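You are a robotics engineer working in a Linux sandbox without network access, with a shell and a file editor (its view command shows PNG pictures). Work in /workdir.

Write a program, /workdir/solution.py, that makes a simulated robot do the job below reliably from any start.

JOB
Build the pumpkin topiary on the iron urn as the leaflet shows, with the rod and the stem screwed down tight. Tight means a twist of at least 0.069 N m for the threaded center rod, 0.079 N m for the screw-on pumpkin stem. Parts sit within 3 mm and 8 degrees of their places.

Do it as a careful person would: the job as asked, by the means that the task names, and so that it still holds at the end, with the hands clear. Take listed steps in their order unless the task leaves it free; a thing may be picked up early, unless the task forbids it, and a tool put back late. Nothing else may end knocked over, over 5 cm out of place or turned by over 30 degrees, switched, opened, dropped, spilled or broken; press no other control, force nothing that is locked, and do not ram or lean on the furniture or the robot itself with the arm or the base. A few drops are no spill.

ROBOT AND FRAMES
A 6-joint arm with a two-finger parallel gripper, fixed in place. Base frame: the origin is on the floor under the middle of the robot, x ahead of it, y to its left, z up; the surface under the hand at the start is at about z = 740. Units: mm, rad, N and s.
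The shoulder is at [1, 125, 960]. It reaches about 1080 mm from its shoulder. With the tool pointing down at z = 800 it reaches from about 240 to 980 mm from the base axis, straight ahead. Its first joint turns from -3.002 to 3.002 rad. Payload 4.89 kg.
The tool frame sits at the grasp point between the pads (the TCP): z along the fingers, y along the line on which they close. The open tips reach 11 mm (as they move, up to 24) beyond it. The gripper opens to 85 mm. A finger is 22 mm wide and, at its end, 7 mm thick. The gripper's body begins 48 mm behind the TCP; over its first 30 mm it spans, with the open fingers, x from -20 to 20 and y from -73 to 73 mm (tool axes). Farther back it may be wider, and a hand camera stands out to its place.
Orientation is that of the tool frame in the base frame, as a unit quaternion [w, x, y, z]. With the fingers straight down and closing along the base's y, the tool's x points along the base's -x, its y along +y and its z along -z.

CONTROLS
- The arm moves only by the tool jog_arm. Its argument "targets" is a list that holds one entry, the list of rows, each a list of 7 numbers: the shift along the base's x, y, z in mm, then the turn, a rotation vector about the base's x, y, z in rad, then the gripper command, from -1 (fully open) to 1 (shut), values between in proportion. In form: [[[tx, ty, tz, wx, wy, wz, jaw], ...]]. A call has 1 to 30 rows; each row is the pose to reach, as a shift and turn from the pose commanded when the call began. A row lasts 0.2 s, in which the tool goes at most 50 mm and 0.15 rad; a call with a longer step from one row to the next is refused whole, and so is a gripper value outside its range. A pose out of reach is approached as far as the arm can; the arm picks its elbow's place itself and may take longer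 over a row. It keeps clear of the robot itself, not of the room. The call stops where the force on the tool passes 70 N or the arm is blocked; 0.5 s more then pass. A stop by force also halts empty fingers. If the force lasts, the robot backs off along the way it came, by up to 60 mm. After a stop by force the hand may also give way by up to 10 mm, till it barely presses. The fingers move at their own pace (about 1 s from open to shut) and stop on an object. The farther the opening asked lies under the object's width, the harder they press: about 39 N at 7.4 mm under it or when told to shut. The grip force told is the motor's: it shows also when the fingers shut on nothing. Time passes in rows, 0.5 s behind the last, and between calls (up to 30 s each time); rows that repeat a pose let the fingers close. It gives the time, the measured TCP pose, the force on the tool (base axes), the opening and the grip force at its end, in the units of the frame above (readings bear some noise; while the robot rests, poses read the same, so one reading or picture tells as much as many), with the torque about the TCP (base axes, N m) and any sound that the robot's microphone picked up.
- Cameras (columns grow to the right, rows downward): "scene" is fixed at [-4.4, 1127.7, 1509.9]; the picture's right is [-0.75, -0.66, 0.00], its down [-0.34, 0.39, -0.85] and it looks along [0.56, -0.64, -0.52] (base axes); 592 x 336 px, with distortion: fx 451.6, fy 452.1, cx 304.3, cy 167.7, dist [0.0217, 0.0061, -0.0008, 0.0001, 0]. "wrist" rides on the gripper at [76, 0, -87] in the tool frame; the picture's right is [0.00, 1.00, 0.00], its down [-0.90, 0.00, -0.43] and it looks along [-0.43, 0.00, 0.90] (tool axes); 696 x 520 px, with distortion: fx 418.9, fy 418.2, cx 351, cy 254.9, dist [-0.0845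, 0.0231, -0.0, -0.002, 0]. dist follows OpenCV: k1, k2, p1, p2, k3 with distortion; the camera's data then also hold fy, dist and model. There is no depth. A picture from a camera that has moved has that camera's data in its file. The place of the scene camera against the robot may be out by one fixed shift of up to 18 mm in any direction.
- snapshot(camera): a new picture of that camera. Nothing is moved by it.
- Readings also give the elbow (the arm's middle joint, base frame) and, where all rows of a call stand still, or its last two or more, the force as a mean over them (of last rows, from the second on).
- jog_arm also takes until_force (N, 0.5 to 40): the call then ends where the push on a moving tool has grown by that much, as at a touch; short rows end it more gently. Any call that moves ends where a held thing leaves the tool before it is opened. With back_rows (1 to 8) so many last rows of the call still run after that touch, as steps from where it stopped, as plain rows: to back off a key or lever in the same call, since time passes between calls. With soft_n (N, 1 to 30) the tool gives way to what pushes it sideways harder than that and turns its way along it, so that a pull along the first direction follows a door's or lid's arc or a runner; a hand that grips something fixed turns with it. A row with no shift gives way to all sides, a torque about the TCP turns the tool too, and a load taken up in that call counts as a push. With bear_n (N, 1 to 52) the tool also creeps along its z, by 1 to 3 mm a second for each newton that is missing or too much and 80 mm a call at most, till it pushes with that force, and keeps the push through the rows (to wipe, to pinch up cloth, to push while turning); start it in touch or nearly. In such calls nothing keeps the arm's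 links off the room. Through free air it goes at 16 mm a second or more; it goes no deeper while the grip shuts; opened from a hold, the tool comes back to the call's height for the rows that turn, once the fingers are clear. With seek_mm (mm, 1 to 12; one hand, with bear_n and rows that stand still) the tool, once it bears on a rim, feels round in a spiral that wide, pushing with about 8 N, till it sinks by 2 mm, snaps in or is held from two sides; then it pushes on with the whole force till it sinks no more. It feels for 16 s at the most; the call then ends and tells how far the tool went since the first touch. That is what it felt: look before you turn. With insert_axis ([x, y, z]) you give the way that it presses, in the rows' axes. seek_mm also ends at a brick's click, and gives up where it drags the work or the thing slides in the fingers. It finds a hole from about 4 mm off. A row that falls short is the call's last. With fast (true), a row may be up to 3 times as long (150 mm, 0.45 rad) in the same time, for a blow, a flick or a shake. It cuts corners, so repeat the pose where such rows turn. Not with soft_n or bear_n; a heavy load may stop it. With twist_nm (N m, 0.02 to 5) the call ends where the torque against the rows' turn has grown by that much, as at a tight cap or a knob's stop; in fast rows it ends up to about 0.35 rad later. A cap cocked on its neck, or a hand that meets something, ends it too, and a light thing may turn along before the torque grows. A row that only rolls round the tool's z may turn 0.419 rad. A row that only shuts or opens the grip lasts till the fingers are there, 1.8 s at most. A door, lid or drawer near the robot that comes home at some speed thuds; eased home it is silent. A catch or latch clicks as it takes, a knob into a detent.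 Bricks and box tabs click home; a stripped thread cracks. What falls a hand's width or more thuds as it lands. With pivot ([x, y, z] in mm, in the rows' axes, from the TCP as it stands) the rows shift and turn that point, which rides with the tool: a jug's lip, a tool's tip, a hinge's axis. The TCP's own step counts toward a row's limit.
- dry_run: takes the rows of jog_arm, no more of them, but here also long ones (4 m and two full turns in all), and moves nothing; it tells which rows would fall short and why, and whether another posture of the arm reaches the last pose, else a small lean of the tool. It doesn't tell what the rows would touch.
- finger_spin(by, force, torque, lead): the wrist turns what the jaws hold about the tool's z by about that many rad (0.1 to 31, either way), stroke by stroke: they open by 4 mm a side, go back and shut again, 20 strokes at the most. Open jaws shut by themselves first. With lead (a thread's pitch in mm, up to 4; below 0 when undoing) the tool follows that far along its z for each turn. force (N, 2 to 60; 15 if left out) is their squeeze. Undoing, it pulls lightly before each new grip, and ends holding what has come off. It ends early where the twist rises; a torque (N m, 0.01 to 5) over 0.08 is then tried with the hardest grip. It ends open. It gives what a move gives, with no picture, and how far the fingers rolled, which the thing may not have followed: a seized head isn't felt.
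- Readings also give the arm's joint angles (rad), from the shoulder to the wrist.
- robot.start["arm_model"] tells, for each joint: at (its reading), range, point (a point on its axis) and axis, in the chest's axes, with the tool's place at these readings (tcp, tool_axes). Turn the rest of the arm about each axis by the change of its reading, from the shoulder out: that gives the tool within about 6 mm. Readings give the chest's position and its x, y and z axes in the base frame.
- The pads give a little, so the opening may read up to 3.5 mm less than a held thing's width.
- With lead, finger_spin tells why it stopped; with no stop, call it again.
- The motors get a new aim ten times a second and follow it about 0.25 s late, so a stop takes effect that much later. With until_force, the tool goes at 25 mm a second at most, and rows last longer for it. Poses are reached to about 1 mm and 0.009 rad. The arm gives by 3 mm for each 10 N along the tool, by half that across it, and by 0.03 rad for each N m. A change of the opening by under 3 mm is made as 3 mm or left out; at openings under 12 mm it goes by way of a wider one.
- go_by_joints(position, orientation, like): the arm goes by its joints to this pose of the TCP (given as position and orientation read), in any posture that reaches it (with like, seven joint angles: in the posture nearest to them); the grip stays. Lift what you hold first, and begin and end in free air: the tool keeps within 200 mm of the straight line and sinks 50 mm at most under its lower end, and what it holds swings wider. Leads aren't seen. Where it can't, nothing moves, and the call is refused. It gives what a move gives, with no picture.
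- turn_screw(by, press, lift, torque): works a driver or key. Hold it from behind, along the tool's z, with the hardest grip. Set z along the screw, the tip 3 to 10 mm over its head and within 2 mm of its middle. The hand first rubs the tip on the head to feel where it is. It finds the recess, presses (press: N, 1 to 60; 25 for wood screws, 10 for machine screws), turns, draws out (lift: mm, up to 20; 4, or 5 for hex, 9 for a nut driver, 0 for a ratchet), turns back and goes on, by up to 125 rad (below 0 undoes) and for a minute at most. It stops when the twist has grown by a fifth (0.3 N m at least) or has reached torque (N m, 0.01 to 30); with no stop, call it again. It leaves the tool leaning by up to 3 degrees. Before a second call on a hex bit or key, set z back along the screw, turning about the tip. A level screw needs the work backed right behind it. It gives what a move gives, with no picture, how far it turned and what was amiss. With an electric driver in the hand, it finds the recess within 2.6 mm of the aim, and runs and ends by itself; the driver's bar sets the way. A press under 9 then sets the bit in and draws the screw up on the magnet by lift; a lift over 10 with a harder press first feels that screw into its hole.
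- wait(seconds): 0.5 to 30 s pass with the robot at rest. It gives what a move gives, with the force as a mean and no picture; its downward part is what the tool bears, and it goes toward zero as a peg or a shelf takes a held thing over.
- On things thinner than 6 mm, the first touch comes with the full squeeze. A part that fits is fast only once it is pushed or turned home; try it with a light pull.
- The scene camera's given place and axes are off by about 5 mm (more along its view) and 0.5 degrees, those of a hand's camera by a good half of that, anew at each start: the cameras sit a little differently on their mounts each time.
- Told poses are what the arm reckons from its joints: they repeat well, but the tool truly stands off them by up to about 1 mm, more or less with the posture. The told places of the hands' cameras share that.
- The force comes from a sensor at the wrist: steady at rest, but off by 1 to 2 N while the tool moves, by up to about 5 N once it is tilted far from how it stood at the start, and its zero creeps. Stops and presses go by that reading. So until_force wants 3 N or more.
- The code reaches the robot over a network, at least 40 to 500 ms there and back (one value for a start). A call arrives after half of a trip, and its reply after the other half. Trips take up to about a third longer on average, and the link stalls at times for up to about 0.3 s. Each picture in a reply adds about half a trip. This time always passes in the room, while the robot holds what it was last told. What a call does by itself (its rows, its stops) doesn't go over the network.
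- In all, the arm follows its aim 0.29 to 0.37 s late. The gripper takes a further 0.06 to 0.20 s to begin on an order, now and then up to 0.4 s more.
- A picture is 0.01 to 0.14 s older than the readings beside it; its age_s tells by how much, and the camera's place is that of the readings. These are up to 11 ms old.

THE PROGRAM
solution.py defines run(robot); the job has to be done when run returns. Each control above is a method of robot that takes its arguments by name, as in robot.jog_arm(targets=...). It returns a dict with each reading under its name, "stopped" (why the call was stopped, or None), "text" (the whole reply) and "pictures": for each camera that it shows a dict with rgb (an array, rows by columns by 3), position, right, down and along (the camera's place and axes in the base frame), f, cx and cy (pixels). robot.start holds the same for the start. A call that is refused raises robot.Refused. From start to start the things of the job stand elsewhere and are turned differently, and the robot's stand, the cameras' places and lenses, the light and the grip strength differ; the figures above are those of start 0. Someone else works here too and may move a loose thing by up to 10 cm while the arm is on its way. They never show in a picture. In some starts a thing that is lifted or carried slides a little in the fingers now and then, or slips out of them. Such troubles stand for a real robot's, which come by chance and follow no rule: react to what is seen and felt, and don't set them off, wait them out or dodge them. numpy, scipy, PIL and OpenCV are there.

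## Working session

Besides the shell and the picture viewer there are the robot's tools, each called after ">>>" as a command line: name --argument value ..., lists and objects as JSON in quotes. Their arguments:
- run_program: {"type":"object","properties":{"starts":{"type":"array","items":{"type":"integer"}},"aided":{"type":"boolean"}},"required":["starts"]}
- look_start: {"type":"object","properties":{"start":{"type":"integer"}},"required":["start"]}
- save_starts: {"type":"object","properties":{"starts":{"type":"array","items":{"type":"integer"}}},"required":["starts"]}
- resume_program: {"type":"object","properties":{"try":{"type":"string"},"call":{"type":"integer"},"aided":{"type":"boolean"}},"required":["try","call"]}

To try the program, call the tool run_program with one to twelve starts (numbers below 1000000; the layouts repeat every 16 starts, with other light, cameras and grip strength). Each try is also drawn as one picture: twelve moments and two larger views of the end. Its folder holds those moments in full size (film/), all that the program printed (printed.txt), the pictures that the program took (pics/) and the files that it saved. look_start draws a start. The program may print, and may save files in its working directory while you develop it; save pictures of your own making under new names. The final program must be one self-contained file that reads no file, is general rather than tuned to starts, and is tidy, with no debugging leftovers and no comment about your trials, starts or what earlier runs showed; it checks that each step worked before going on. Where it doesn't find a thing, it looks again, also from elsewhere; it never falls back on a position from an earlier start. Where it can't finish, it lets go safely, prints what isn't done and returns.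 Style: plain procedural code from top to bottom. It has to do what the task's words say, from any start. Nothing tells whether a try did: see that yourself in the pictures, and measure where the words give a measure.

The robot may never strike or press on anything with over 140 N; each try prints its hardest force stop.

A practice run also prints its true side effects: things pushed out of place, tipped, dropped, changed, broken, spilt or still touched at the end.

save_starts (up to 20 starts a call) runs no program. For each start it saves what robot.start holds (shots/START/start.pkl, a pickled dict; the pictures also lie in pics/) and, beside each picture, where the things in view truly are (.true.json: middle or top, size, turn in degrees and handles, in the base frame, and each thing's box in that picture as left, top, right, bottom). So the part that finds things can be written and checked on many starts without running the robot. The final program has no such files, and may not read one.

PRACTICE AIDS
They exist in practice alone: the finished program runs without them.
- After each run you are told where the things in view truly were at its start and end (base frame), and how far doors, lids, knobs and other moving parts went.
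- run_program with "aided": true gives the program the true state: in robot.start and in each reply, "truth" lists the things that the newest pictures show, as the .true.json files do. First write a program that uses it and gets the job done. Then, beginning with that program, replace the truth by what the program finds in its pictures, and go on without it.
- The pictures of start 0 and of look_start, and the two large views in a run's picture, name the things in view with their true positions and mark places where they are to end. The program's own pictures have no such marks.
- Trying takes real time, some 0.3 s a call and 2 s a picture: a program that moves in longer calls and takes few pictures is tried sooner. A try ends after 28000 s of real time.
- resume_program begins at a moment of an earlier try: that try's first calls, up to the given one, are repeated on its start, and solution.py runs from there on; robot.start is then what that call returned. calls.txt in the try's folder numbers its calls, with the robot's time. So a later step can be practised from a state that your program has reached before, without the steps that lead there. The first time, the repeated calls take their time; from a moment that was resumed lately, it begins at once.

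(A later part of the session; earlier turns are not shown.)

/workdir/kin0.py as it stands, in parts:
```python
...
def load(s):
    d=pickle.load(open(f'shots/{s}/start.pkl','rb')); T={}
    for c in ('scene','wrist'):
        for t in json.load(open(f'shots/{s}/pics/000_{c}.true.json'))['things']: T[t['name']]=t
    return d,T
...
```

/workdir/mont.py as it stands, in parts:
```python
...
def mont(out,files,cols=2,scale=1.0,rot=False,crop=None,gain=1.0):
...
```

```bash
cd /workdir && ls && wc -l src/* x_aid.py && cat src/00_head.py src/10_arm.py
```

```text
cam0.py
col0.py
kin0.py
lib0.py
mont.py
pics
runs
shots
solution.py
src
start0
t_cal.py
t_coarse.py
v
x_aid.py
x_cal.py
   80 src/00_head.py
   88 src/10_arm.py
  188 src/20_plan.py
  129 src/30_see.py
   66 src/35_room.py
   85 x_aid.py
  636 total
"""Builds the pumpkin topiary: rod, three pumpkins with two leaf collars between them, stem.

Units are mm, rad, N and N m. A part's pose is its foot (the middle of its underside) and
its axis (from the foot to the top). A tool pose is a position p and a rotation matrix R.
"""
from types import SimpleNamespace

import cv2
import numpy as np
from scipy.ndimage import map_coordinates
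from scipy.optimize import least_squares
from scipy.spatial import ConvexHull
from scipy.spatial.transform import Rotation

UP = np.array([0.0, 0.0, 1.0])
TABLE_Z = 740.0
CAMERA_MOUNT = np.array([76.0, 0.0, -87.0])  # the hand camera's place in the tool frame

# Radius and height of each thing.
SIZE = {
    "urn": (46.0, 80.0), "holder": (42.0, 35.0), "rod": (6.0, 141.0), "stem": (12.5, 32.0),
    "orange": (29.0, 44.0), "green": (29.0, 9.0), "white": (25.0, 38.0),
    "red": (26.0, 9.0), "blue": (21.0, 32.0),
}
NAME = {
    "urn": "iron urn", "holder": "rod holder", "rod": "center rod", "stem": "stem",
    "orange": "orange pumpkin", "green": "green collar", "white": "white pumpkin",
    "red": "red collar", "blue": "blue pumpkin",
}
STACK = ("orange", "green", "white", "red", "blue")  # the leaflet's steps 3 to 7
MOSS_HEIGHT = 72.0  # the urn's bed, on which rod and stack stand

# What the program has found out and last commanded.
state = SimpleNamespace()


class Setback(Exception):
    """A step did not go as planned; it may be tried again."""


# ---------------------------------------------------------------- geometry

def unit(v):
    return v / np.linalg.norm(v, axis=-1, keepdims=True)


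def level(angle):
    """The horizontal unit vector(s) with this heading."""
    angle = np.asarray(angle, float)
    return np.stack([np.cos(angle), np.sin(angle), np.zeros_like(angle)], -1)


def dot(a, b):
    return (a * b).sum(-1)


def turn_matrix(vector):
    return Rotation.from_rotvec(vector).as_matrix()


def turn_vector(matrix):
    return Rotation.from_matrix(matrix).as_rotvec()


def lean(heading, tilt):
    """Tool rotation(s) with level jaws and the camera's side toward heading.

    The fingers point tilt off straight down, toward heading: a positive tilt puts the
    camera above the hand.
    """
    heading, tilt = np.broadcast_arrays(np.asarray(heading, float), np.asarray(tilt, float))
    ahead, c, s = level(heading), np.cos(tilt)[..., None], np.sin(tilt)[..., None]
    x, z = c * ahead + s * UP, s * ahead - c * UP
    return np.stack([x, np.cross(z, x), z], -1)


def on_table(xy, height=0.0):
    return np.array([xy[0], xy[1], TABLE_Z + height])


# ---------------------------------------------------------------- the arm and the hand

JOINT_LOW = np.array([-2.9, -1.2, 0.16, 0.2, 0.45, -2.92])
JOINT_HIGH = np.array([2.9, 1.85, 2.75, 4.2, 2.6, 2.92])
FULL_OPENING = 85.2
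PAD_HALF_WIDTH = 11.0


def read_arm(start):
    """The first axis' place and the link lengths, from the robot's own description."""
    model = start["arm_model"]
    point, axis = np.array(model["point"]), np.array(model["axis"])
    upper, fore = (np.linalg.norm(np.cross(point[b] - point[a], axis[1])) for a, b in ((1, 3), (3, 4)))
    return SimpleNamespace(
        base=point[0] + np.round(start["chest position"]), upper=upper, fore=fore,
        side=(point[5] - point[0]) @ axis[1], link=(point[5] - point[6]) @ axis[5],
        hand=(np.array(model["tcp"]) - point[5]) @ axis[6])


def forward(q):
    """For joint angles q: the tool pose, the elbow, the forearm's end and the wrist's corner."""
    arm = state.arm
    swing, shoulder, elbow, pitch, yaw, roll = (q[..., i, None] for i in range(6))
    ahead = level(swing[..., 0])
    left = np.cross(UP, ahead)
    bend = shoulder + elbow
    at_elbow = arm.base + arm.upper * (np.sin(shoulder) * ahead + np.cos(shoulder) * UP)
    fore_end = at_elbow + arm.fore * (np.sin(bend) * ahead + np.cos(bend) * UP)
    link = np.cos(bend - pitch) * ahead - np.sin(bend - pitch) * UP
    corner = fore_end + arm.side * left
    z = np.cos(yaw) * left + np.sin(yaw) * np.cross(left, link)
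    x = -np.cos(roll) * link - np.sin(roll) * np.cross(z, link)
    p = corner + arm.link * link + arm.hand * z
    return p, np.stack([x, np.cross(z, x), z], -1), at_elbow, fore_end, corner


def inverse(p, R):
    """Elbow-up joint angles for tool pose(s), and how far each is from a joint's limit."""
    arm = state.arm
    z = R[..., 2]
    wrist = p - arm.hand * z - arm.base
    radius = np.maximum(np.hypot(wrist[..., 0], wrist[..., 1]), arm.side)
    swing = np.arctan2(wrist[..., 1], wrist[..., 0]) - np.arcsin(arm.side / radius)
    ahead = level(swing)
    left = np.cross(UP, ahead)
    link = unit(np.cross(z, left) + 1e-9)
    fore_end = wrist - arm.link * link
    out, up = dot(fore_end, ahead), fore_end[..., 2]
    cosine = (out ** 2 + up ** 2 - arm.upper ** 2 - arm.fore ** 2) / (2 * arm.upper * arm.fore)
    elbow = np.arccos(np.clip(cosine, -1, 1))
    shoulder = np.arctan2(out, up) - np.arctan2(arm.fore * np.sin(elbow), arm.upper + arm.fore * np.cos(elbow))
    pitch = shoulder + elbow + np.arctan2(link[..., 2], dot(link, ahead))
    yaw = np.arccos(np.clip(dot(z, left), -1, 1))
    roll = np.arctan2(-dot(R[..., 0], np.cross(z, link)), -dot(R[..., 0], link))
    q = np.stack(np.broadcast_arrays(swing, shoulder, elbow, pitch, yaw, roll), -1)
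    return q, np.minimum(q - JOINT_LOW, JOINT_HIGH - q).min(-1)


def tip_reach(opening):
    """How far the fingertips reach beyond the TCP; they swing on links 57 mm long."""
    return np.sqrt(57.15 ** 2 - (opening / 2 - 5.8) ** 2) - 32.8


def hand_balls(opening):
    """The hand as balls (x, y, z, radius) in the tool frame."""
    tip, half = tip_reach(opening), opening / 2
    balls = [(0, 0, z, 40) for z in range(-135, -280, -28)]
    balls += [(0, y, -70, 22) for y in (-20, 0, 20)] + [(0, 0, -112, 40)]
    balls += [(-41, y, z, 16) for y in (-7, 7) for z in (-90, -103)]
    balls += [(81, 0, -98, 21), (55, 0, -111, 10)]
    for side in (-1, 1):
        balls += [(x, side * (half + 4), tip - back, 4.5) for x in (-7, 7) for back in (4, 15, 26)]
        balls += [(0, side * (half + 12), tip - 42, 17), (0, side * (half * 0.6 + 31), -50, 19),
                  (0, side * (half * 0.4 + 37), -72, 19)]
    return np.array(balls, float)


def part_balls(name, foot, axis):
    """A part as balls."""
    radius, height = SIZE[name]
    if height > 2 * radius:
        steps = np.linspace(radius, height - radius, 1 + int(height / radius / 1.5))
        return np.array([[*(foot + s * axis), radius] for s in steps])
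    across = unit(np.cross(axis, np.eye(3)[np.argmin(np.abs(axis))]))
    rim = turn_matrix(np.outer(np.arange(12) * np.pi / 6, axis)) @ across * (radius - height / 2)
    return np.column_stack([foot + axis * height / 2 + rim, np.full(12, height / 2)])
```

```bash
cd /workdir && cat src/20_plan.py
```

```text
# ---------------------------------------------------------------- keeping clear

LEAFLET_WIDTH, LEAFLET_HEIGHT, LEAFLET_DEPTH = 420.0, 268.0, 200.0
LEAFLET_SLOPE = np.radians(64)


def posts(name):
    """The room that a thing takes up, as upright cylinders (x, y, radius, top)."""
    thing = state.things[name]
    radius, height = SIZE[name]
    x, y, z = thing.foot
    if name == "urn":
        return [(x, y, radius, z + height - 4), (x, y, 56, z + 14)]
    if thing.axis[2] > 0.9:
        return [(x, y, radius + (2 if name == "rod" else 0), z + height)]
    return [(bx, by, r, bz + r) for bx, by, bz, r in part_balls(name, thing.foot, thing.axis)]


def body_balls(q, hand):
    """Middles and radii of the balls that stand for hand, wrist and forearm."""
    p, R, at_elbow, fore_end, corner = forward(q)
    wrist = p - state.arm.hand * R[..., 2]
    links = [corner + s * (wrist - corner) for s in (-0.2, 0.2, 0.6)]
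    links += [fore_end + s * (corner - fore_end) for s in (-0.15, 0.15, 0.45, 0.75)]
    links += [fore_end + s * (at_elbow - fore_end) for s in (0.1, 0.2, 0.3, 0.42, 0.55, 0.7)]
    middles = np.concatenate([p[:, None] + hand[:, :3] @ R.transpose(0, 2, 1), np.stack(links, 1)], 1)
    return middles, np.concatenate([hand[:, 3], np.full(len(links), 46.0)])


def leaflet_gap(points):
    """The distance of points from the leaflet, a wedge on the table."""
    if state.leaflet is None:
        return np.where(np.hypot(points[..., 0], points[..., 1]) > 500, points[..., 2] - TABLE_Z - LEAFLET_HEIGHT, 999)
    middle, back = state.leaflet
    offset = points - middle
    depth, height = offset @ back, offset[..., 2]
    beside = np.abs(offset @ np.cross(UP, back)) - LEAFLET_WIDTH / 2
    face = np.max([height * np.cos(LEAFLET_SLOPE) - depth * np.sin(LEAFLET_SLOPE), -depth,
                   height - LEAFLET_HEIGHT, depth - LEAFLET_DEPTH], 0)
    return np.hypot(np.maximum(face, 0), np.maximum(beside, 0)) + np.minimum(np.maximum(face, beside), 0)


def clearance(q, hand, skip=()):
    """For each row of joint angles, the least gap between the robot and the room.

    The things named in skip may come near the hand, though not near the arm.
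    """
    middles, radii = body_balls(np.atleast_2d(q), hand)
    gaps = middles[..., 2] - TABLE_Z - radii
    gaps[:, :len(hand)] += np.where(hand[:, 2] > -30, 60, 0)  # fingertips and their load go down to the table
    gaps = np.minimum(gaps, leaflet_gap(middles) - radii - 4)
    inside = -(middles[..., :2] @ state.room[:, :2].T + state.room[:, 2]).max(-1)
    gaps = np.minimum(gaps, inside - radii - 10)
    for name in state.things:
        first = len(hand) if name in skip else 0
        for x, y, radius, top in posts(name):
            out = np.hypot(middles[:, first:, 0] - x, middles[:, first:, 1] - y) - radius
            over = middles[:, first:, 2] - top
            gap = np.hypot(np.maximum(out, 0), np.maximum(over, 0)) + np.minimum(np.maximum(out, over), 0)
            gaps[:, first:] = np.minimum(gaps[:, first:], gap - radii[first:])
    return gaps.min(1)


def present_hand():
    """The balls of the hand as it is now, with what it holds."""
    balls = hand_balls(state.reply["opening"])
    if state.held:
        balls = np.vstack([balls, part_balls(state.held.name, state.held.foot, state.held.axis)])
    return balls


def travel_cost(a, b):
    return np.linalg.norm((b - a) * [700, 600, 400, 250, 250, 100], axis=-1)


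def between(a, b, step=18.0):
    return np.linspace(a, b, 2 + int(travel_cost(a, b) / step))


def find_route(start, goal):
    """Joint way points from start to goal that keep clear, by way of raised poses if need be."""
    hand = present_hand()
    ends = clearance(np.array([start, goal]), hand)

    def clear(a, b, least):
        return clearance(between(a, b), hand).min() >= least

    def exits(q, least):
        p, R = forward(q)[:2]
        inward = -unit((p - state.arm.base) * [1, 1, 0])
        found = [q]
        for rise in (50, 120, 200, 280, 360):
            for pull in (0, 60, 160, 320):
                via, slack = inverse(p + rise * UP + pull * inward, R)
                if slack > 0 and clear(q, via, least) and clearance(via, hand)[0] > 25:
                    found.append(via)
        return found

    if clear(start, goal, min(25, ends.min() - 1)) and (ends.min() > 25 or travel_cost(start, goal) < 130):
        return [start, goal]
    pairs = [(a, b) for a in exits(start, min(20, ends[0] - 2)) for b in exits(goal, min(20, ends[1] - 2))]
    pairs.sort(key=lambda ab: travel_cost(start, ab[0]) + travel_cost(*ab) + travel_cost(ab[1], goal))
    for a, b in pairs:
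        if clear(a, b, 25):
            return [start, a, b, goal]
    raise Setback("no clear way for the arm")


def rate_poses(points, R, hand, skip=()):
    """For tool rotations R, each to be taken through the poses points[0], points[1] ...:
    the least clearance (far below zero if out of reach) and a cost of the posture."""
    q, slack = inverse(np.asarray(points), np.broadcast_to(R, (len(points), *R.shape)))
    slack = slack.min(0)
    gap = np.full(len(R), -999.0)
    reached = slack > 0
    if reached.any():
        gap[reached] = np.min([clearance(stage[reached], hand, skip) for stage in q], 0)
    cost = 60 * np.maximum(0.2 - slack, 0) + 0.004 * travel_cost(joints(), q[-1])
    return gap, cost


# ---------------------------------------------------------------- moving

def joints():
    return np.array(state.reply["joint angles"])[[0, 1, 3, 4, 5, 6]]


def tool_pose():
    w, x, y, z = state.reply["orientation"]
    return np.array(state.reply["position"], float), Rotation.from_quat([x, y, z, w]).as_matrix()


def send(rows, **options):
    """One call of jog_arm; rows are (shift, turn) from the commanded pose."""
    targets = [[*map(float, shift), *map(float, turn), float(state.jaw)] for shift, turn in rows]
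    state.reply = state.robot.jog_arm(targets=[targets], **options)
    return state.reply["stopped"]


def follow(poses, **options):
    """Goes through the tool poses, one a row, and tells why it stopped early, if it did."""
    p, R = tool_pose()
    while poses:
        count = min(len(poses), 16)
        rows = [(to - p, turn_vector(to_R @ R.T)) for to, to_R in poses[:count]]
        p, R = poses[count - 1]
        poses = poses[count:]
        stopped = send(rows if poses else rows + rows[-1:], **options)
        if stopped:
            return stopped
        if np.linalg.norm(tool_pose()[0] - p) > 8:
            return "the arm fell short"
    return None


def line(goal, goal_R=None, step=30.0, **options):
    """Moves the tool in a straight line."""
    p, R = tool_pose()
    turn = np.zeros(3) if goal_R is None else turn_vector(goal_R @ R.T)
    count = 1 + int(max(np.linalg.norm(goal - p) / step, np.linalg.norm(turn) / 0.12))
    return follow([(p + s * (goal - p), turn_matrix(s * turn) @ R) for s in np.arange(1, count + 1) / count], **options)


def travel(goal, goal_R):
    """Moves the tool to a pose by a clear route."""
    q, slack = inverse(goal, goal_R)
    if slack < -0.03:
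        raise Setback("the pose is out of reach")
    route = find_route(joints(), q)
    path = np.vstack([between(a, b, 5.0) for a, b in zip(route, route[1:])])
    path_p, path_R = forward(path)[:2]
    steps = np.maximum(np.linalg.norm(np.diff(path_p, axis=0), axis=1) / 42,
                       Rotation.from_matrix(path_R[1:] @ path_R[:-1].transpose(0, 2, 1)).magnitude() / 0.13)
    done = np.concatenate([[0], np.cumsum(steps)])
    marks = np.linspace(0, done[-1], 2 + int(done[-1]))[1:-1]
    rows = np.column_stack([np.interp(marks, done, angles) for angles in path.T])
    stopped = follow(list(zip(*forward(rows)[:2])) + [(goal, goal_R)])
    if stopped:
        raise Setback(f"stopped on the way ({stopped})")


def set_jaws(opening):
    """Drives the jaws toward an opening (0 grips with full force) and gives the opening reached."""
    state.jaw = float(np.clip(1 - 2 * opening / FULL_OPENING, -1, 1))
    send([(np.zeros(3), np.zeros(3))] * 2)
    return state.reply["opening"]
```

```bash
cd /workdir && cat src/30_see.py src/35_room.py x_aid.py
```

```text
# ---------------------------------------------------------------- pictures

def camera_of(picture):
    """Place and axes (as columns) of the camera that took the picture."""
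    place = np.array(picture["position"], float)
    return place, np.column_stack([picture["right"], picture["down"], picture["along"]])


def to_pixels(view, points):
    local = (np.asarray(points, float) - view.place) @ view.axes
    depth = np.maximum(local[..., 2], 1e-3)
    x, y = local[..., 0] / depth, local[..., 1] / depth
    k1, k2, p1, p2, k3 = view.dist
    r = np.minimum(x * x + y * y, 2.0)
    gain = 1 + r * (k1 + r * (k2 + r * k3))
    u = x * gain + 2 * p1 * x * y + p2 * (r + 2 * x * x)
    v = y * gain + p1 * (r + 2 * y * y) + 2 * p2 * x * y
    return np.stack([view.matrix[0, 0] * u + view.matrix[0, 2], view.matrix[1, 1] * v + view.matrix[1, 2]], -1)


def to_rays(view, pixels):
    flat = cv2.undistortPoints(np.asarray(pixels, float).reshape(-1, 1, 2), view.matrix, view.dist)[:, 0]
    return unit(np.column_stack([flat, np.ones(len(flat))]) @ view.axes.T)


def to_level(view, pixels, z):
    """Where the rays through these pixels meet the level z."""
    rays = to_rays(view, pixels)
    return view.place + rays * ((z - view.place[2]) / np.minimum(rays[:, 2:], -1e-3))


def sample(image, pixels, outside=0.0):
    return map_coordinates(image, [pixels[..., 1], pixels[..., 0]], order=1, cval=outside, output=float)


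def disc(radius):
    return cv2.getStructuringElement(cv2.MORPH_ELLIPSE, (2 * int(radius) + 1,) * 2)


def table_tint(red, blue, light):
    """The table's tint: the greenest of the tints that fill a good part of the picture."""
    lit = (light > np.percentile(light, 90) - 0.7) & (blue > -0.4)
    counts, red_edges, blue_edges = np.histogram2d(red[lit], blue[lit], 100, [(-0.5, 0.5)] * 2)
    counts = cv2.GaussianBlur(counts, (0, 0), 1.2)
    peaks = np.argwhere((counts == cv2.dilate(counts, np.ones((5, 5)))) & (counts > 0.15 * counts.max()))
    i, j = peaks[np.argmin(peaks[:, 0])]
    return red_edges[i] + 0.005, blue_edges[j] + 0.005


def make_view(picture, tint=None):
    """A picture with its camera, and each pixel's redness, blueness and lightness.

    All three are logarithms, taken against the table, so light and colour cast cancel.
    """
    view = SimpleNamespace(dist=np.array(picture["dist"], float))
    view.place, view.axes = camera_of(picture)
    view.matrix = np.array([[picture["f"], 0, picture["cx"]], [0, picture["fy"], picture["cy"]], [0, 0, 1.0]])
    view.rgb = picture["rgb"].astype(np.float32)
    logs = np.log(cv2.GaussianBlur(view.rgb, (0, 0), 0.9) + 8)
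    red, blue, light = logs[..., 0] - logs[..., 1], logs[..., 2] - logs[..., 1], logs[..., 1]
    view.tint = tint or table_tint(red, blue, light)
    view.red, view.blue = red - view.tint[0], blue - view.tint[1]
    alike = (np.abs(view.red) < 0.045) & (np.abs(view.blue) < 0.08) & (light > np.percentile(light, 90) - 1.0)
    view.light = light - (np.median(light[alike]) if alike.mean() > 0.02 else np.percentile(light, 80))
    view.table = cv2.medianBlur((alike & (view.light > -0.6)).astype(np.uint8), 5)
    return view


def colour_mask(view, name):
    red, blue, light = view.red, view.blue, view.light
    if name in ("orange", "red"):
        mask = red > 0.42
    elif name in ("green", "urn"):
        mask = (blue < -0.28) & (red < 0.14)
    elif name == "blue":
        mask = blue > 0.2
    elif name == "white":
        mask = (red > 0.06) & (red < 0.18) & (blue > -0.1) & (blue < 0.15) & (light > -0.6)
    elif name == "holder":
        mask = (red > 0.18) & (red < 0.42) & (blue < -0.12) & (light > -0.6)
    else:
        mask = (red > 0.15) & (red < 0.5) & (blue < -0.08) & (light < -0.55)
    return cv2.morphologyEx(mask.astype(np.uint8), cv2.MORPH_OPEN, disc(1))


# For each thing: redness and blueness, the height of its coloured part, and that part's
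# area seen from above and from the side.
LOOKS = {
    "urn": (0.04, -0.52, 72, 5500, 0), "holder": (0.26, -0.23, 28, 3600, 1500),
    "orange": (0.68, -0.44, 22, 2500, 2000), "green": (-0.14, -0.55, 5, 2200, 400),
    "white": (0.11, 0.03, 19, 1850, 1500), "red": (1.04, -0.17, 5, 1750, 350),
    "blue": (-0.04, 0.42, 16, 1300, 1050), "stem": (0.27, -0.17, 11, 560, 480),
}


def blobs(view, name):
    """Patches of this thing's colour and size that lie on the table, best first."""
    red, blue, height, top_area, side_area = LOOKS[name]
    count, labels, stats, _ = cv2.connectedComponentsWithStats(colour_mask(view, name))
    found = []
    for label in range(1, count):
        if stats[label, cv2.CC_STAT_AREA] < 12:
            continue
        patch = labels == label
        pixels = np.argwhere(patch)[:, ::-1]
        hull = cv2.convexHull(pixels.astype(np.int32))[:, 0]
        filled = cv2.fillConvexPoly(np.zeros(patch.shape, np.uint8), hull, 1)
        middle = np.argwhere(filled).mean(0)[::-1]
        point = to_level(view, middle, TABLE_Z + height)[0]
        sight = point - view.place
        depth = sight @ view.axes[:, 2]
        scale, steep = depth / view.matrix[0, 0], -unit(sight)[2]
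        area = filled.sum() * scale ** 2 * depth / np.linalg.norm(sight)
        flat = name in ("urn", "holder", "green", "red")
        expected = (top_area * steep + side_area * np.sqrt(1 - steep ** 2) if flat
                    else side_area + (top_area - side_area) * steep ** 2)
        tint_miss = np.hypot((np.median(view.red[patch]) - red) / 0.08, (np.median(view.blue[patch]) - blue) / 0.12)
        size = area / max(expected, 1.0)
        if not (0.35 < size < 1.7 and tint_miss < (3 if red > 0.5 else 1.6) and depth < 2500):
            continue
        gap = 14 if name == "urn" else 5
        inner, outer = (cv2.dilate(filled, disc(max(2, mm / scale))) for mm in (gap, gap + 12))
        around = view.table[outer > inner].mean() if (outer > inner).any() else 0.0
        if around > 0.3:
            found.append(SimpleNamespace(point=point, patch=patch, size=size, around=around,
                                         score=around - abs(np.log(size)) - 0.1 * tint_miss))
    return sorted(found, key=lambda blob: -blob.score)


# ---------------------------------------------------------------- the room

CELL = 5.0
GRID = np.stack(np.meshgrid(*[np.arange(-1400, 1400, CELL)] * 2, [TABLE_Z], indexing="ij"), -1)[:, :, 0]


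def note_table(view):
    """Adds what the view shows of the table top to the map; the walls lie outside of it."""
    count, labels, stats, _ = cv2.connectedComponentsWithStats(cv2.morphologyEx(view.table, cv2.MORPH_OPEN, disc(3)))
    if count < 2:
        return
    table = labels == 1 + np.argmax(stats[1:, cv2.CC_STAT_AREA])
    paper = colour_mask(view, "white")
    pixels = to_pixels(view, GRID)
    facing = unit(GRID - view.place) @ view.axes[:, 2] > 0.6
    state.table_map |= facing & (sample(table.astype(np.uint8), pixels) > 0.5)
    state.paper_map |= facing & (sample(paper, pixels) > 0.5)
    outline = cv2.convexHull(GRID[state.table_map][:, :2].astype(np.float32))[:, 0]
    state.room = ConvexHull(np.vstack([outline, 200 * level(np.arange(8) * np.pi / 4)[:, :2]])).equations
    state.table_edges = ConvexHull(outline).equations


def find_leaflet():
    """The middle of the leaflet's lower edge and the way it leans back, or None.

    That edge is as long as the leaflet is wide, with paper behind it and bare table
    before it and at both ends.
    """
    table = state.table_map.astype(np.float32)
    paper = (state.paper_map & ~state.table_map).astype(np.float32)
    size, half = len(table), int(LEAFLET_WIDTH / 2 / CELL)
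    best, best_score = None, 2.2
    for degrees in np.arange(0, 360, 1.5):
        back = level(np.radians(degrees))
        side = np.cross(UP, back)
        warp = np.array([[side[1], back[1], 0], [side[0], back[0], 0]])
        warp[:, 2] = (size / 2) * (1 - warp[:, :2].sum(1))
        bare, white = (cv2.warpAffine(layer, warp, (size, size), flags=cv2.INTER_LINEAR | cv2.WARP_INVERSE_MAP)
                       for layer in (table, paper))

        def mean(layer, depth, width, behind, beside=0):
            return np.roll(cv2.blur(layer, (width, depth)), (-behind, -beside), (0, 1))

        ends = mean(bare, 9, 5, 4, half + 3) + mean(bare, 9, 5, 4, -half - 3)
        score = mean(bare, 5, 2 * half + 1, -3) + mean(white - bare, 5, 2 * half + 1, 2) + ends / 2
        row, column = np.unravel_index(np.argmax(score), score.shape)
        if score[row, column] > best_score:
            best_score = score[row, column]
            best = on_table(CELL * ((row - 0.5 - size / 2) * back + (column - size / 2) * side)), back
    return best


def viewpoint(point, distance):
    """A tool pose whose camera sees the point from that far, as steeply as the arm can."""
    heading, tilt = (a.ravel() for a in np.meshgrid(np.radians(np.arange(0, 360, 10)), np.radians(np.arange(-40, 41, 5))))
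    R = lean(heading, tilt)
    sight = np.radians(17)  # off the fingers' line: the middle of what they leave free
    p = point - R @ (CAMERA_MOUNT + distance * np.array([-np.sin(sight), 0, np.cos(sight)]))
    gap, cost = rate_poses([p], R, present_hand())
    cost = cost + 40 * np.abs(tilt - sight) + np.where(gap > 30, 0, np.inf)
    best = np.argmin(cost)
    if np.isinf(cost[best]):
        raise Setback("no place to look from")
    return p[best], R[best]


import pickle
LOG=[]
KEY={'urn':'cast','holder':'holder','rod':'threaded','orange':'orange','green':'green','white':'white','red':'red leaf','blue':'blue','stem':'stem'}
def shot(tag):
    r=state.robot.snapshot(camera='wrist'); LOG.append((tag,r['pictures']['wrist'],{k:x for k,x in state.reply.items() if k!='pictures'},r.get('truth'))); return r
def tr(name):
    for cam in ('scene','wrist'):
        for t in state.robot.snapshot(camera=cam)['truth']:
            if KEY[name] in t['name']: return t
def sh(tag):
    r=state.reply; print(tag,'t',r['t'],r['position'],'F',r['contact_force'],'T',r['ft_torque'],'op',r['opening'],r['stopped'] and r['stopped'][:60])
HEADINGS=np.radians(np.arange(0,360,5))
def grip_place(R,contact,width):
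    tip=tip_reach(width); p=contact-R[...,2]*(tip-13)
    lowest=p[...,2]+R[...,2,2]*tip-np.abs(R[...,2,0])*11
    return p+np.maximum(TABLE_Z+2-lowest,0)[...,None]*UP
def pick(name,R,p,width,rise=60):
    set_jaws(min(85.2,width+22))
    travel(p+rise*UP,R); shot(('hover',name))
    st=line(p,R,step=5,until_force=6); sh('down'); shot(('around',name))
    op=set_jaws(0); sh('grip'); shot(('gripped',name))
    th=state.things.pop(name); pp,RR=tool_pose()
    state.held=SimpleNamespace(name=name,foot=RR.T@(th.foot-pp),axis=RR.T@th.axis)
    line(p+rise*UP,R); sh('lift'); shot(('lifted',name))
def choose(points,R,hand,skip,extra=0):
    gap,cost=rate_poses(points,R,hand,skip); sc=np.minimum(gap,25)-cost-extra; i=np.argmax(sc); print('choose gap',gap[i].round(1),'cost',cost[i].round(1),'n',(gap>6).sum())
    assert gap[i]>4
    return i
def screw(name,axis,turns):
    p0,R0=tool_pose(); total=0
    def about(a,dz):
        p,R=tool_pose(); n=1+int(abs(a)/0.135)
        return [(axis+turn_matrix(s*a*UP)@(p-axis)+s*dz*UP,turn_matrix(s*a*UP)@R) for s in np.arange(1,n+1)/n]
    for k in range(14):
        q0=joints()[5]; a=2.8-q0
        st=follow(about(-a,-a/2/np.pi),twist_nm=0.06); total+=joints()[5]-q0; sh(f'stroke {total:.2f}')
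        if st:
            for j in range(16):
                send([(np.zeros(3),-0.04*UP)]); T=state.reply['ft_torque'][2]; print(T,end=' ')
                if T>=0.14 or joints()[5]>2.9: break
            t=tr(name); print(t)
            if T>=0.1: break
        w=state.reply['opening']; set_jaws(w+14); follow(about(joints()[5]+2.8,0)); set_jaws(0); sh('regrip')
        if k<2: print(tr(name))
    set_jaws(state.reply['opening']+20); sh('open'); shot(('screwed',name)); state.held=None
def run(robot):
  try:
    state.robot=robot; state.reply=robot.start; state.arm=read_arm(robot.start); state.jaw=-1.0; state.held=None; state.things={}; state.leaflet=None
    state.table_map=np.zeros(GRID.shape[:2],bool); state.paper_map=state.table_map.copy()
    v=make_view(robot.start['pictures']['scene']); note_table(v)
    P={n:B[0].point for n in LOOKS for B in [blobs(v,n)] if B and n not in('white','stem')}
    mid=np.mean(list(P.values()),0); mid[2]=740; T={}
    for pt in (mid,P['orange'],P['green']):
        pt=on_table(pt); travel(*viewpoint(pt,480)); r=shot(('survey',)); note_table(make_view(r['pictures']['wrist'])); T.update({t['name']:t for t in r['truth']})
    state.leaflet=find_leaflet()
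    for n,k in KEY.items():
        for nn,t in T.items():
            if k in nn: state.things[n]=SimpleNamespace(foot=on_table(t['centre'],5 if n=='rod' else 0),axis=UP)
    urn=state.things['urn'].foot+72*UP; rad=np.arctan2(urn[1],urn[0]-60)
    for h,t,dz in [(60,0,70),(180,0,70),(300,0,70),(180,0,150),(90,40,100),(-60,40,150)]:
        R=lean(rad+np.radians(h),np.radians(t)); p=urn+dz*UP-(50 if t>0 else 0)*level(rad+np.radians(h))
        q,sl=inverse(p,R)
        if sl<0 or clearance(q,present_hand())[0]<10: print('skip',h,t,dz); continue
        travel(p,R); shot(('cal',))
    # rod
    R=lean(HEADINGS,0); p=np.tile(state.things['rod'].foot+115*UP,(72,1))
    i=choose([p,p+60*UP],R,hand_balls(34),('rod',)); pick('rod',R[i],p[i],12)
    R=lean(rad-0.17+np.pi+2.7,0); p=urn+(8+8)*UP-R@state.held.foot; travel(p,R); line(p,R); shot(('over','rod'))
    line(p-14*UP,R,step=1.5,until_force=4); sh('touch'); screw('rod',urn,6)
    state.things['rod']=SimpleNamespace(foot=urn.copy(),axis=UP); line(tool_pose()[0]+60*UP)
    z=urn.copy()
    for name in STACK:
        rr,hh=SIZE[name]; tilt=np.radians(50 if name=='orange' else 41); R=lean(HEADINGS,tilt)
        state.things[name].foot=on_table(tr(name)['centre'])
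        p=grip_place(R,state.things[name].foot+hh/2*UP,2*rr)
        i=choose([p,p+60*UP],R,hand_balls(min(85,2*rr+22)),(name,)); pick(name,R[i],p[i],2*rr)
        seat=z-R@state.held.foot; top=urn+150*UP-R@state.held.foot; back=top-60*level(HEADINGS)
        i=choose([seat,top,back],R,hand_balls(2*rr+10),('rod','urn')+STACK[:STACK.index(name)]); R=R[i]
        travel(back[i],R); shot(('back',name)); line(top[i],R); line(top[i],R); shot(('over',name)); sh('over')
        line(top[i]-25*UP,R,step=3,until_force=5); sh('entered'); shot(('entered',name))
        line(seat[i]-4*UP,R,step=5,until_force=5); sh('seated'); print('   dz',(tool_pose()[0]-seat[i]).round(1)); shot(('seated',name))
        set_jaws(2*rr+12); sh('open'); state.held=None; state.things[name]=SimpleNamespace(foot=z.copy(),axis=UP)
        line(top[i]+10*UP,R); shot(('placed',name)); print(tr(name),tr('urn')['centre']); z=z+hh*UP
  finally:
    pickle.dump(LOG,open('log.pkl','wb'))
```

```bash
cd /workdir && cat mont.py t_cal.py && python3 -c "
import pickle
from mont import mont
L=pickle.load(open('runs/013_start4/log.pkl','rb'))
for i,l in enumerate(L): print(i,l[0],l[2]['position'],l[2]['opening'])
mont('v/a.png',[l[1]['rgb'] for l in L if len(l[0])>1 and l[0][1]=='rod'],3,0.9)
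mont('v/b.png',[l[1]['rgb'] for l in L if len(l[0])>1 and l[0][1]=='orange'],3,0.9)
"
```

```text
import sys,cv2,numpy as np,glob
def mont(out,files,cols=2,scale=1.0,rot=False,crop=None,gain=1.0):
    ims=[]
    for f in files:
        a=cv2.imread(f) if isinstance(f,str) else f
        if crop: a=a[crop[1]:crop[3],crop[0]:crop[2]]
        if rot: a=a[::-1,::-1]
        a=np.clip(a.astype(float)*gain,0,255).astype(np.uint8)
        a=cv2.resize(a,None,fx=scale,fy=scale,interpolation=cv2.INTER_CUBIC if scale>1 else cv2.INTER_AREA)
        if isinstance(f,str): cv2.putText(a,f.split('/')[-1][:-4],(3,14),0,0.45,(0,255,255),1)
        ims.append(a)
    h=max(i.shape[0] for i in ims);w=max(i.shape[1] for i in ims)
    ims=[cv2.copyMakeBorder(i,0,h-i.shape[0],0,w-i.shape[1],0) for i in ims]
    while len(ims)%cols: ims.append(np.zeros_like(ims[0]))
    cv2.imwrite(out,np.vstack([np.hstack(ims[i:i+cols]) for i in range(0,len(ims),cols)]))
import sys,pickle
exec(''.join(open(f'src/{n}.py').read() for n in ('00_head','10_arm','20_plan','30_see')))
from mont import mont
np.set_printoptions(precision=2,suppress=True,linewidth=200)
def moss_edge(view,centre,radius=42,reach=5.0):
    a=np.linspace(0,2*np.pi,120,endpoint=False); d=level(a); s=np.arange(-reach,reach+.01,0.2)
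    P=centre+d[:,None]*(radius+s)[None,:,None]; px=to_pixels(view,P)
    sig=cv2.GaussianBlur(view.rgb[...,1]-view.rgb[...,2],(0,0),0.7)
    prof=sample(sig,px,np.nan); g=-(prof[:,4:]-prof[:,:-4]); ok=np.isfinite(prof).all(1); g=np.nan_to_num(g)
    k=g.argmax(1); w=np.maximum(g-0.5*g.max(1,keepdims=True),0)*(np.abs(np.arange(g.shape[1])-k[:,None])<8)
    ss=(w*s[2:-2]).sum(1)/np.maximum(w.sum(1),1e-6); ok&=g.max(1)>0.4*np.median(g.max(1))
    return to_pixels(view,centre+d*(radius+ss)[:,None])[ok]
for run,urn in (('012_start3',[511,432,812.]),('012_start0',[655,389,812.])):
    log=[l for l in pickle.load(open(f'runs/{run}/log.pkl','rb'))]; urn=np.array(urn)
    tint=make_view(log[0][1]).tint; V=[];ims=[]
    for tag,pic,r,cmd,_ in log[3:]:
        v=make_view(pic,tint); c=urn.copy()
        for it in range(3):
            px=moss_edge(v,c,42,6 if it<2 else 3); P=to_level(v,px,812)
            f=least_squares(lambda x:np.hypot(P[:,0]-x[0],P[:,1]-x[1])-x[2],[c[0],c[1],42],loss='cauchy',f_scale=0.3); c[:2]=f.x[:2]
        keep=np.abs(f.fun)<0.8; state.reply=r
        V.append((v,to_rays(v,px[keep])@v.axes,tool_pose(),cmd))
        if run.endswith('3') and len(ims)<20:
            im=cv2.resize(pic['rgb'][:,:,::-1].copy(),None,fx=2,fy=2,interpolation=cv2.INTER_CUBIC); im=np.clip(im*1.6,0,255).astype(np.uint8)
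            for u in px[keep][::3]: cv2.circle(im,tuple((u*2+.5).round().astype(int)),1,(0,0,255),-1)
            u=(to_pixels(v,c)*2).astype(int); ims.append(im[max(u[1]-230,0):u[1]+230,u[0]-230:u[0]+230])
    if ims: mont('v/a.png',[ims[i] for i in (0,13,14,17)],cols=4)
    M0=np.array([[0,1,0],[-0.9028,0,-0.43],[-0.43,0,0.9028]]).T
    for hyp in ('cam','tcp','cmd'):
        def base(v,tp,cmd):
            if hyp=='cam': return v.place,v.axes
            p,R=tp if hyp=='tcp' else cmd
            return p+R@CAMERA_MOUNT,R@M0
        def res(x,split=False):
            out=[]
            for v,rays,tp,cmd in V:
                o,A=base(v,tp,cmd); o=o+A@x[:3]; d=rays@(A@turn_matrix(x[3:6]/100)).T
                P=o+d*((x[8]-o[2])/d[:,2:]); out.append(P if split else np.hypot(P[:,0]-x[6],P[:,1]-x[7])-x[9])
            return out if split else np.concatenate(out)
        f=least_squares(res,[0,0,0,0,0,0,*urn,42],loss='soft_l1',f_scale=0.3)
        C=np.array([least_squares(lambda x:np.hypot(P[:,0]-x[0],P[:,1]-x[1])-x[2],[*urn[:2],42]).x for P in res(f.x,True)])-[*f.x[6:8],f.x[9]]
        print(run,hyp,f.x,'rms',f.fun.std().round(3),'per view',C.std(0),np.abs(C).max(0))
        if hyp=='cam': print(C.T)
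0 ('survey',) [626.9, 237.1, 1116.0] 85.1
1 ('survey',) [608.1, 512.0, 1115.8] 85.1
2 ('survey',) [688.2, -1.3, 1116.1] 85.1
3 ('cal',) [523.8, 262.3, 882.1] 85.1
4 ('cal',) [524.0, 262.3, 882.4] 85.1
5 ('cal',) [523.7, 261.6, 881.4] 85.1
6 ('cal',) [523.9, 261.9, 962.4] 85.1
7 ('cal',) [548.8, 218.4, 912.2] 85.1
8 ('cal',) [480.7, 287.3, 961.7] 85.1
9 ('hover', 'rod') [752.2, 132.1, 919.5] 34.0
10 ('around', 'rod') [752.4, 132.2, 860.5] 34.0
11 ('gripped', 'rod') [752.5, 132.2, 860.4] 11.8
12 ('lifted', 'rod') [751.5, 131.8, 920.2] 11.8
13 ('over', 'rod') [524.6, 262.0, 943.1] 11.8
14 ('screwed', 'rod') [523.3, 263.8, 928.2] 31.4
15 ('hover', 'orange') [628.3, 564.0, 826.3] 80.3
16 ('around', 'orange') [628.4, 565.0, 765.6] 80.3
17 ('gripped', 'orange') [628.2, 565.0, 765.9] 57.4
18 ('lifted', 'orange') [628.5, 564.6, 826.4] 57.4
19 ('back', 'orange') [507.8, 325.4, 987.6] 57.4
20 ('over', 'orange') [522.3, 266.7, 988.0] 57.4
21 ('entered', 'orange') [523.1, 267.4, 963.0] 57.4
22 ('seated', 'orange') [523.5, 267.2, 837.7] 57.4
23 ('placed', 'orange') [522.1, 267.1, 997.8] 69.6
24 ('hover', 'green') [675.3, 2.3, 824.3] 79.5
25 ('around', 'green') [674.6, 2.0, 764.1] 79.5
26 ('gripped', 'green') [674.6, 2.0, 764.3] 58.1
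27 ('lifted', 'green') [674.0, 2.7, 823.9] 58.1
28 ('back', 'green') [579.3, 229.8, 985.9] 58.1
29 ('over', 'green') [527.4, 259.5, 986.0] 58.1
30 ('entered', 'green') [527.6, 259.9, 961.7] 58.1
31 ('seated', 'green') [527.7, 260.4, 880.2] 58.1
32 ('placed', 'green') [527.1, 259.8, 996.2] 70.3
33 ('hover', 'white') [759.6, 280.5, 825.2] 70.3
34 ('around', 'white') [758.4, 281.2, 765.8] 70.3
35 ('gripped', 'white') [758.5, 281.0, 766.0] 50.0
36 ('lifted', 'white') [758.4, 281.1, 824.1] 50.0
37 ('back', 'white') [583.8, 234.5, 988.1] 50.0
38 ('over', 'white') [528.5, 259.2, 987.2] 50.0
39 ('entered', 'white') [529.1, 259.5, 964.1] 50.0
40 ('seated', 'white') [529.1, 260.1, 890.6] 50.0
41 ('placed', 'white') [528.4, 259.7, 997.8] 62.5
42 ('hover', 'red') [677.7, 312.1, 824.7] 74.4
43 ('around', 'red') [678.4, 311.6, 765.2] 74.4
44 ('gripped', 'red') [678.4, 311.5, 765.5] 51.4
45 ('lifted', 'red') [676.8, 312.1, 824.7] 51.4
46 ('back', 'red') [584.6, 233.9, 986.8] 51.4
47 ('over', 'red') [528.8, 259.8, 988.0] 51.4
48 ('entered', 'red') [529.9, 259.7, 962.0] 51.4
49 ('seated', 'red') [529.3, 259.1, 928.3] 51.4
50 ('placed', 'red') [528.5, 260.3, 997.4] 64.0
51 ('hover', 'blue') [615.1, 459.3, 826.2] 64.0
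52 ('around', 'blue') [615.0, 459.3, 765.8] 64.0
53 ('gripped', 'blue') [615.1, 459.2, 766.0] 42.5
54 ('lifted', 'blue') [615.3, 459.4, 825.8] 42.5
55 ('back', 'blue') [588.8, 250.8, 988.1] 42.5
56 ('over', 'blue') [530.9, 260.7, 988.1] 42.5
57 ('entered', 'blue') [530.3, 261.2, 963.2] 42.5
58 ('seated', 'blue') [530.2, 261.1, 937.8] 42.5
59 ('placed', 'blue') [530.4, 261.1, 998.1] 54.0
```

```bash
cd /workdir && python3 -c "
import pickle
from mont import mont
L=pickle.load(open('runs/013_start4/log.pkl','rb'))
mont('v/a.png',[l[1]['rgb'][:,:,::-1] for l in L if len(l[0])>1 and l[0][1]=='rod'],3,0.9,gain=1.3)
mont('v/b.png',[l[1]['rgb'][:,:,::-1] for l in L if len(l[0])>1 and l[0][1]=='orange'],3,0.9,gain=1.3)
"
```

```text
(no output)
```

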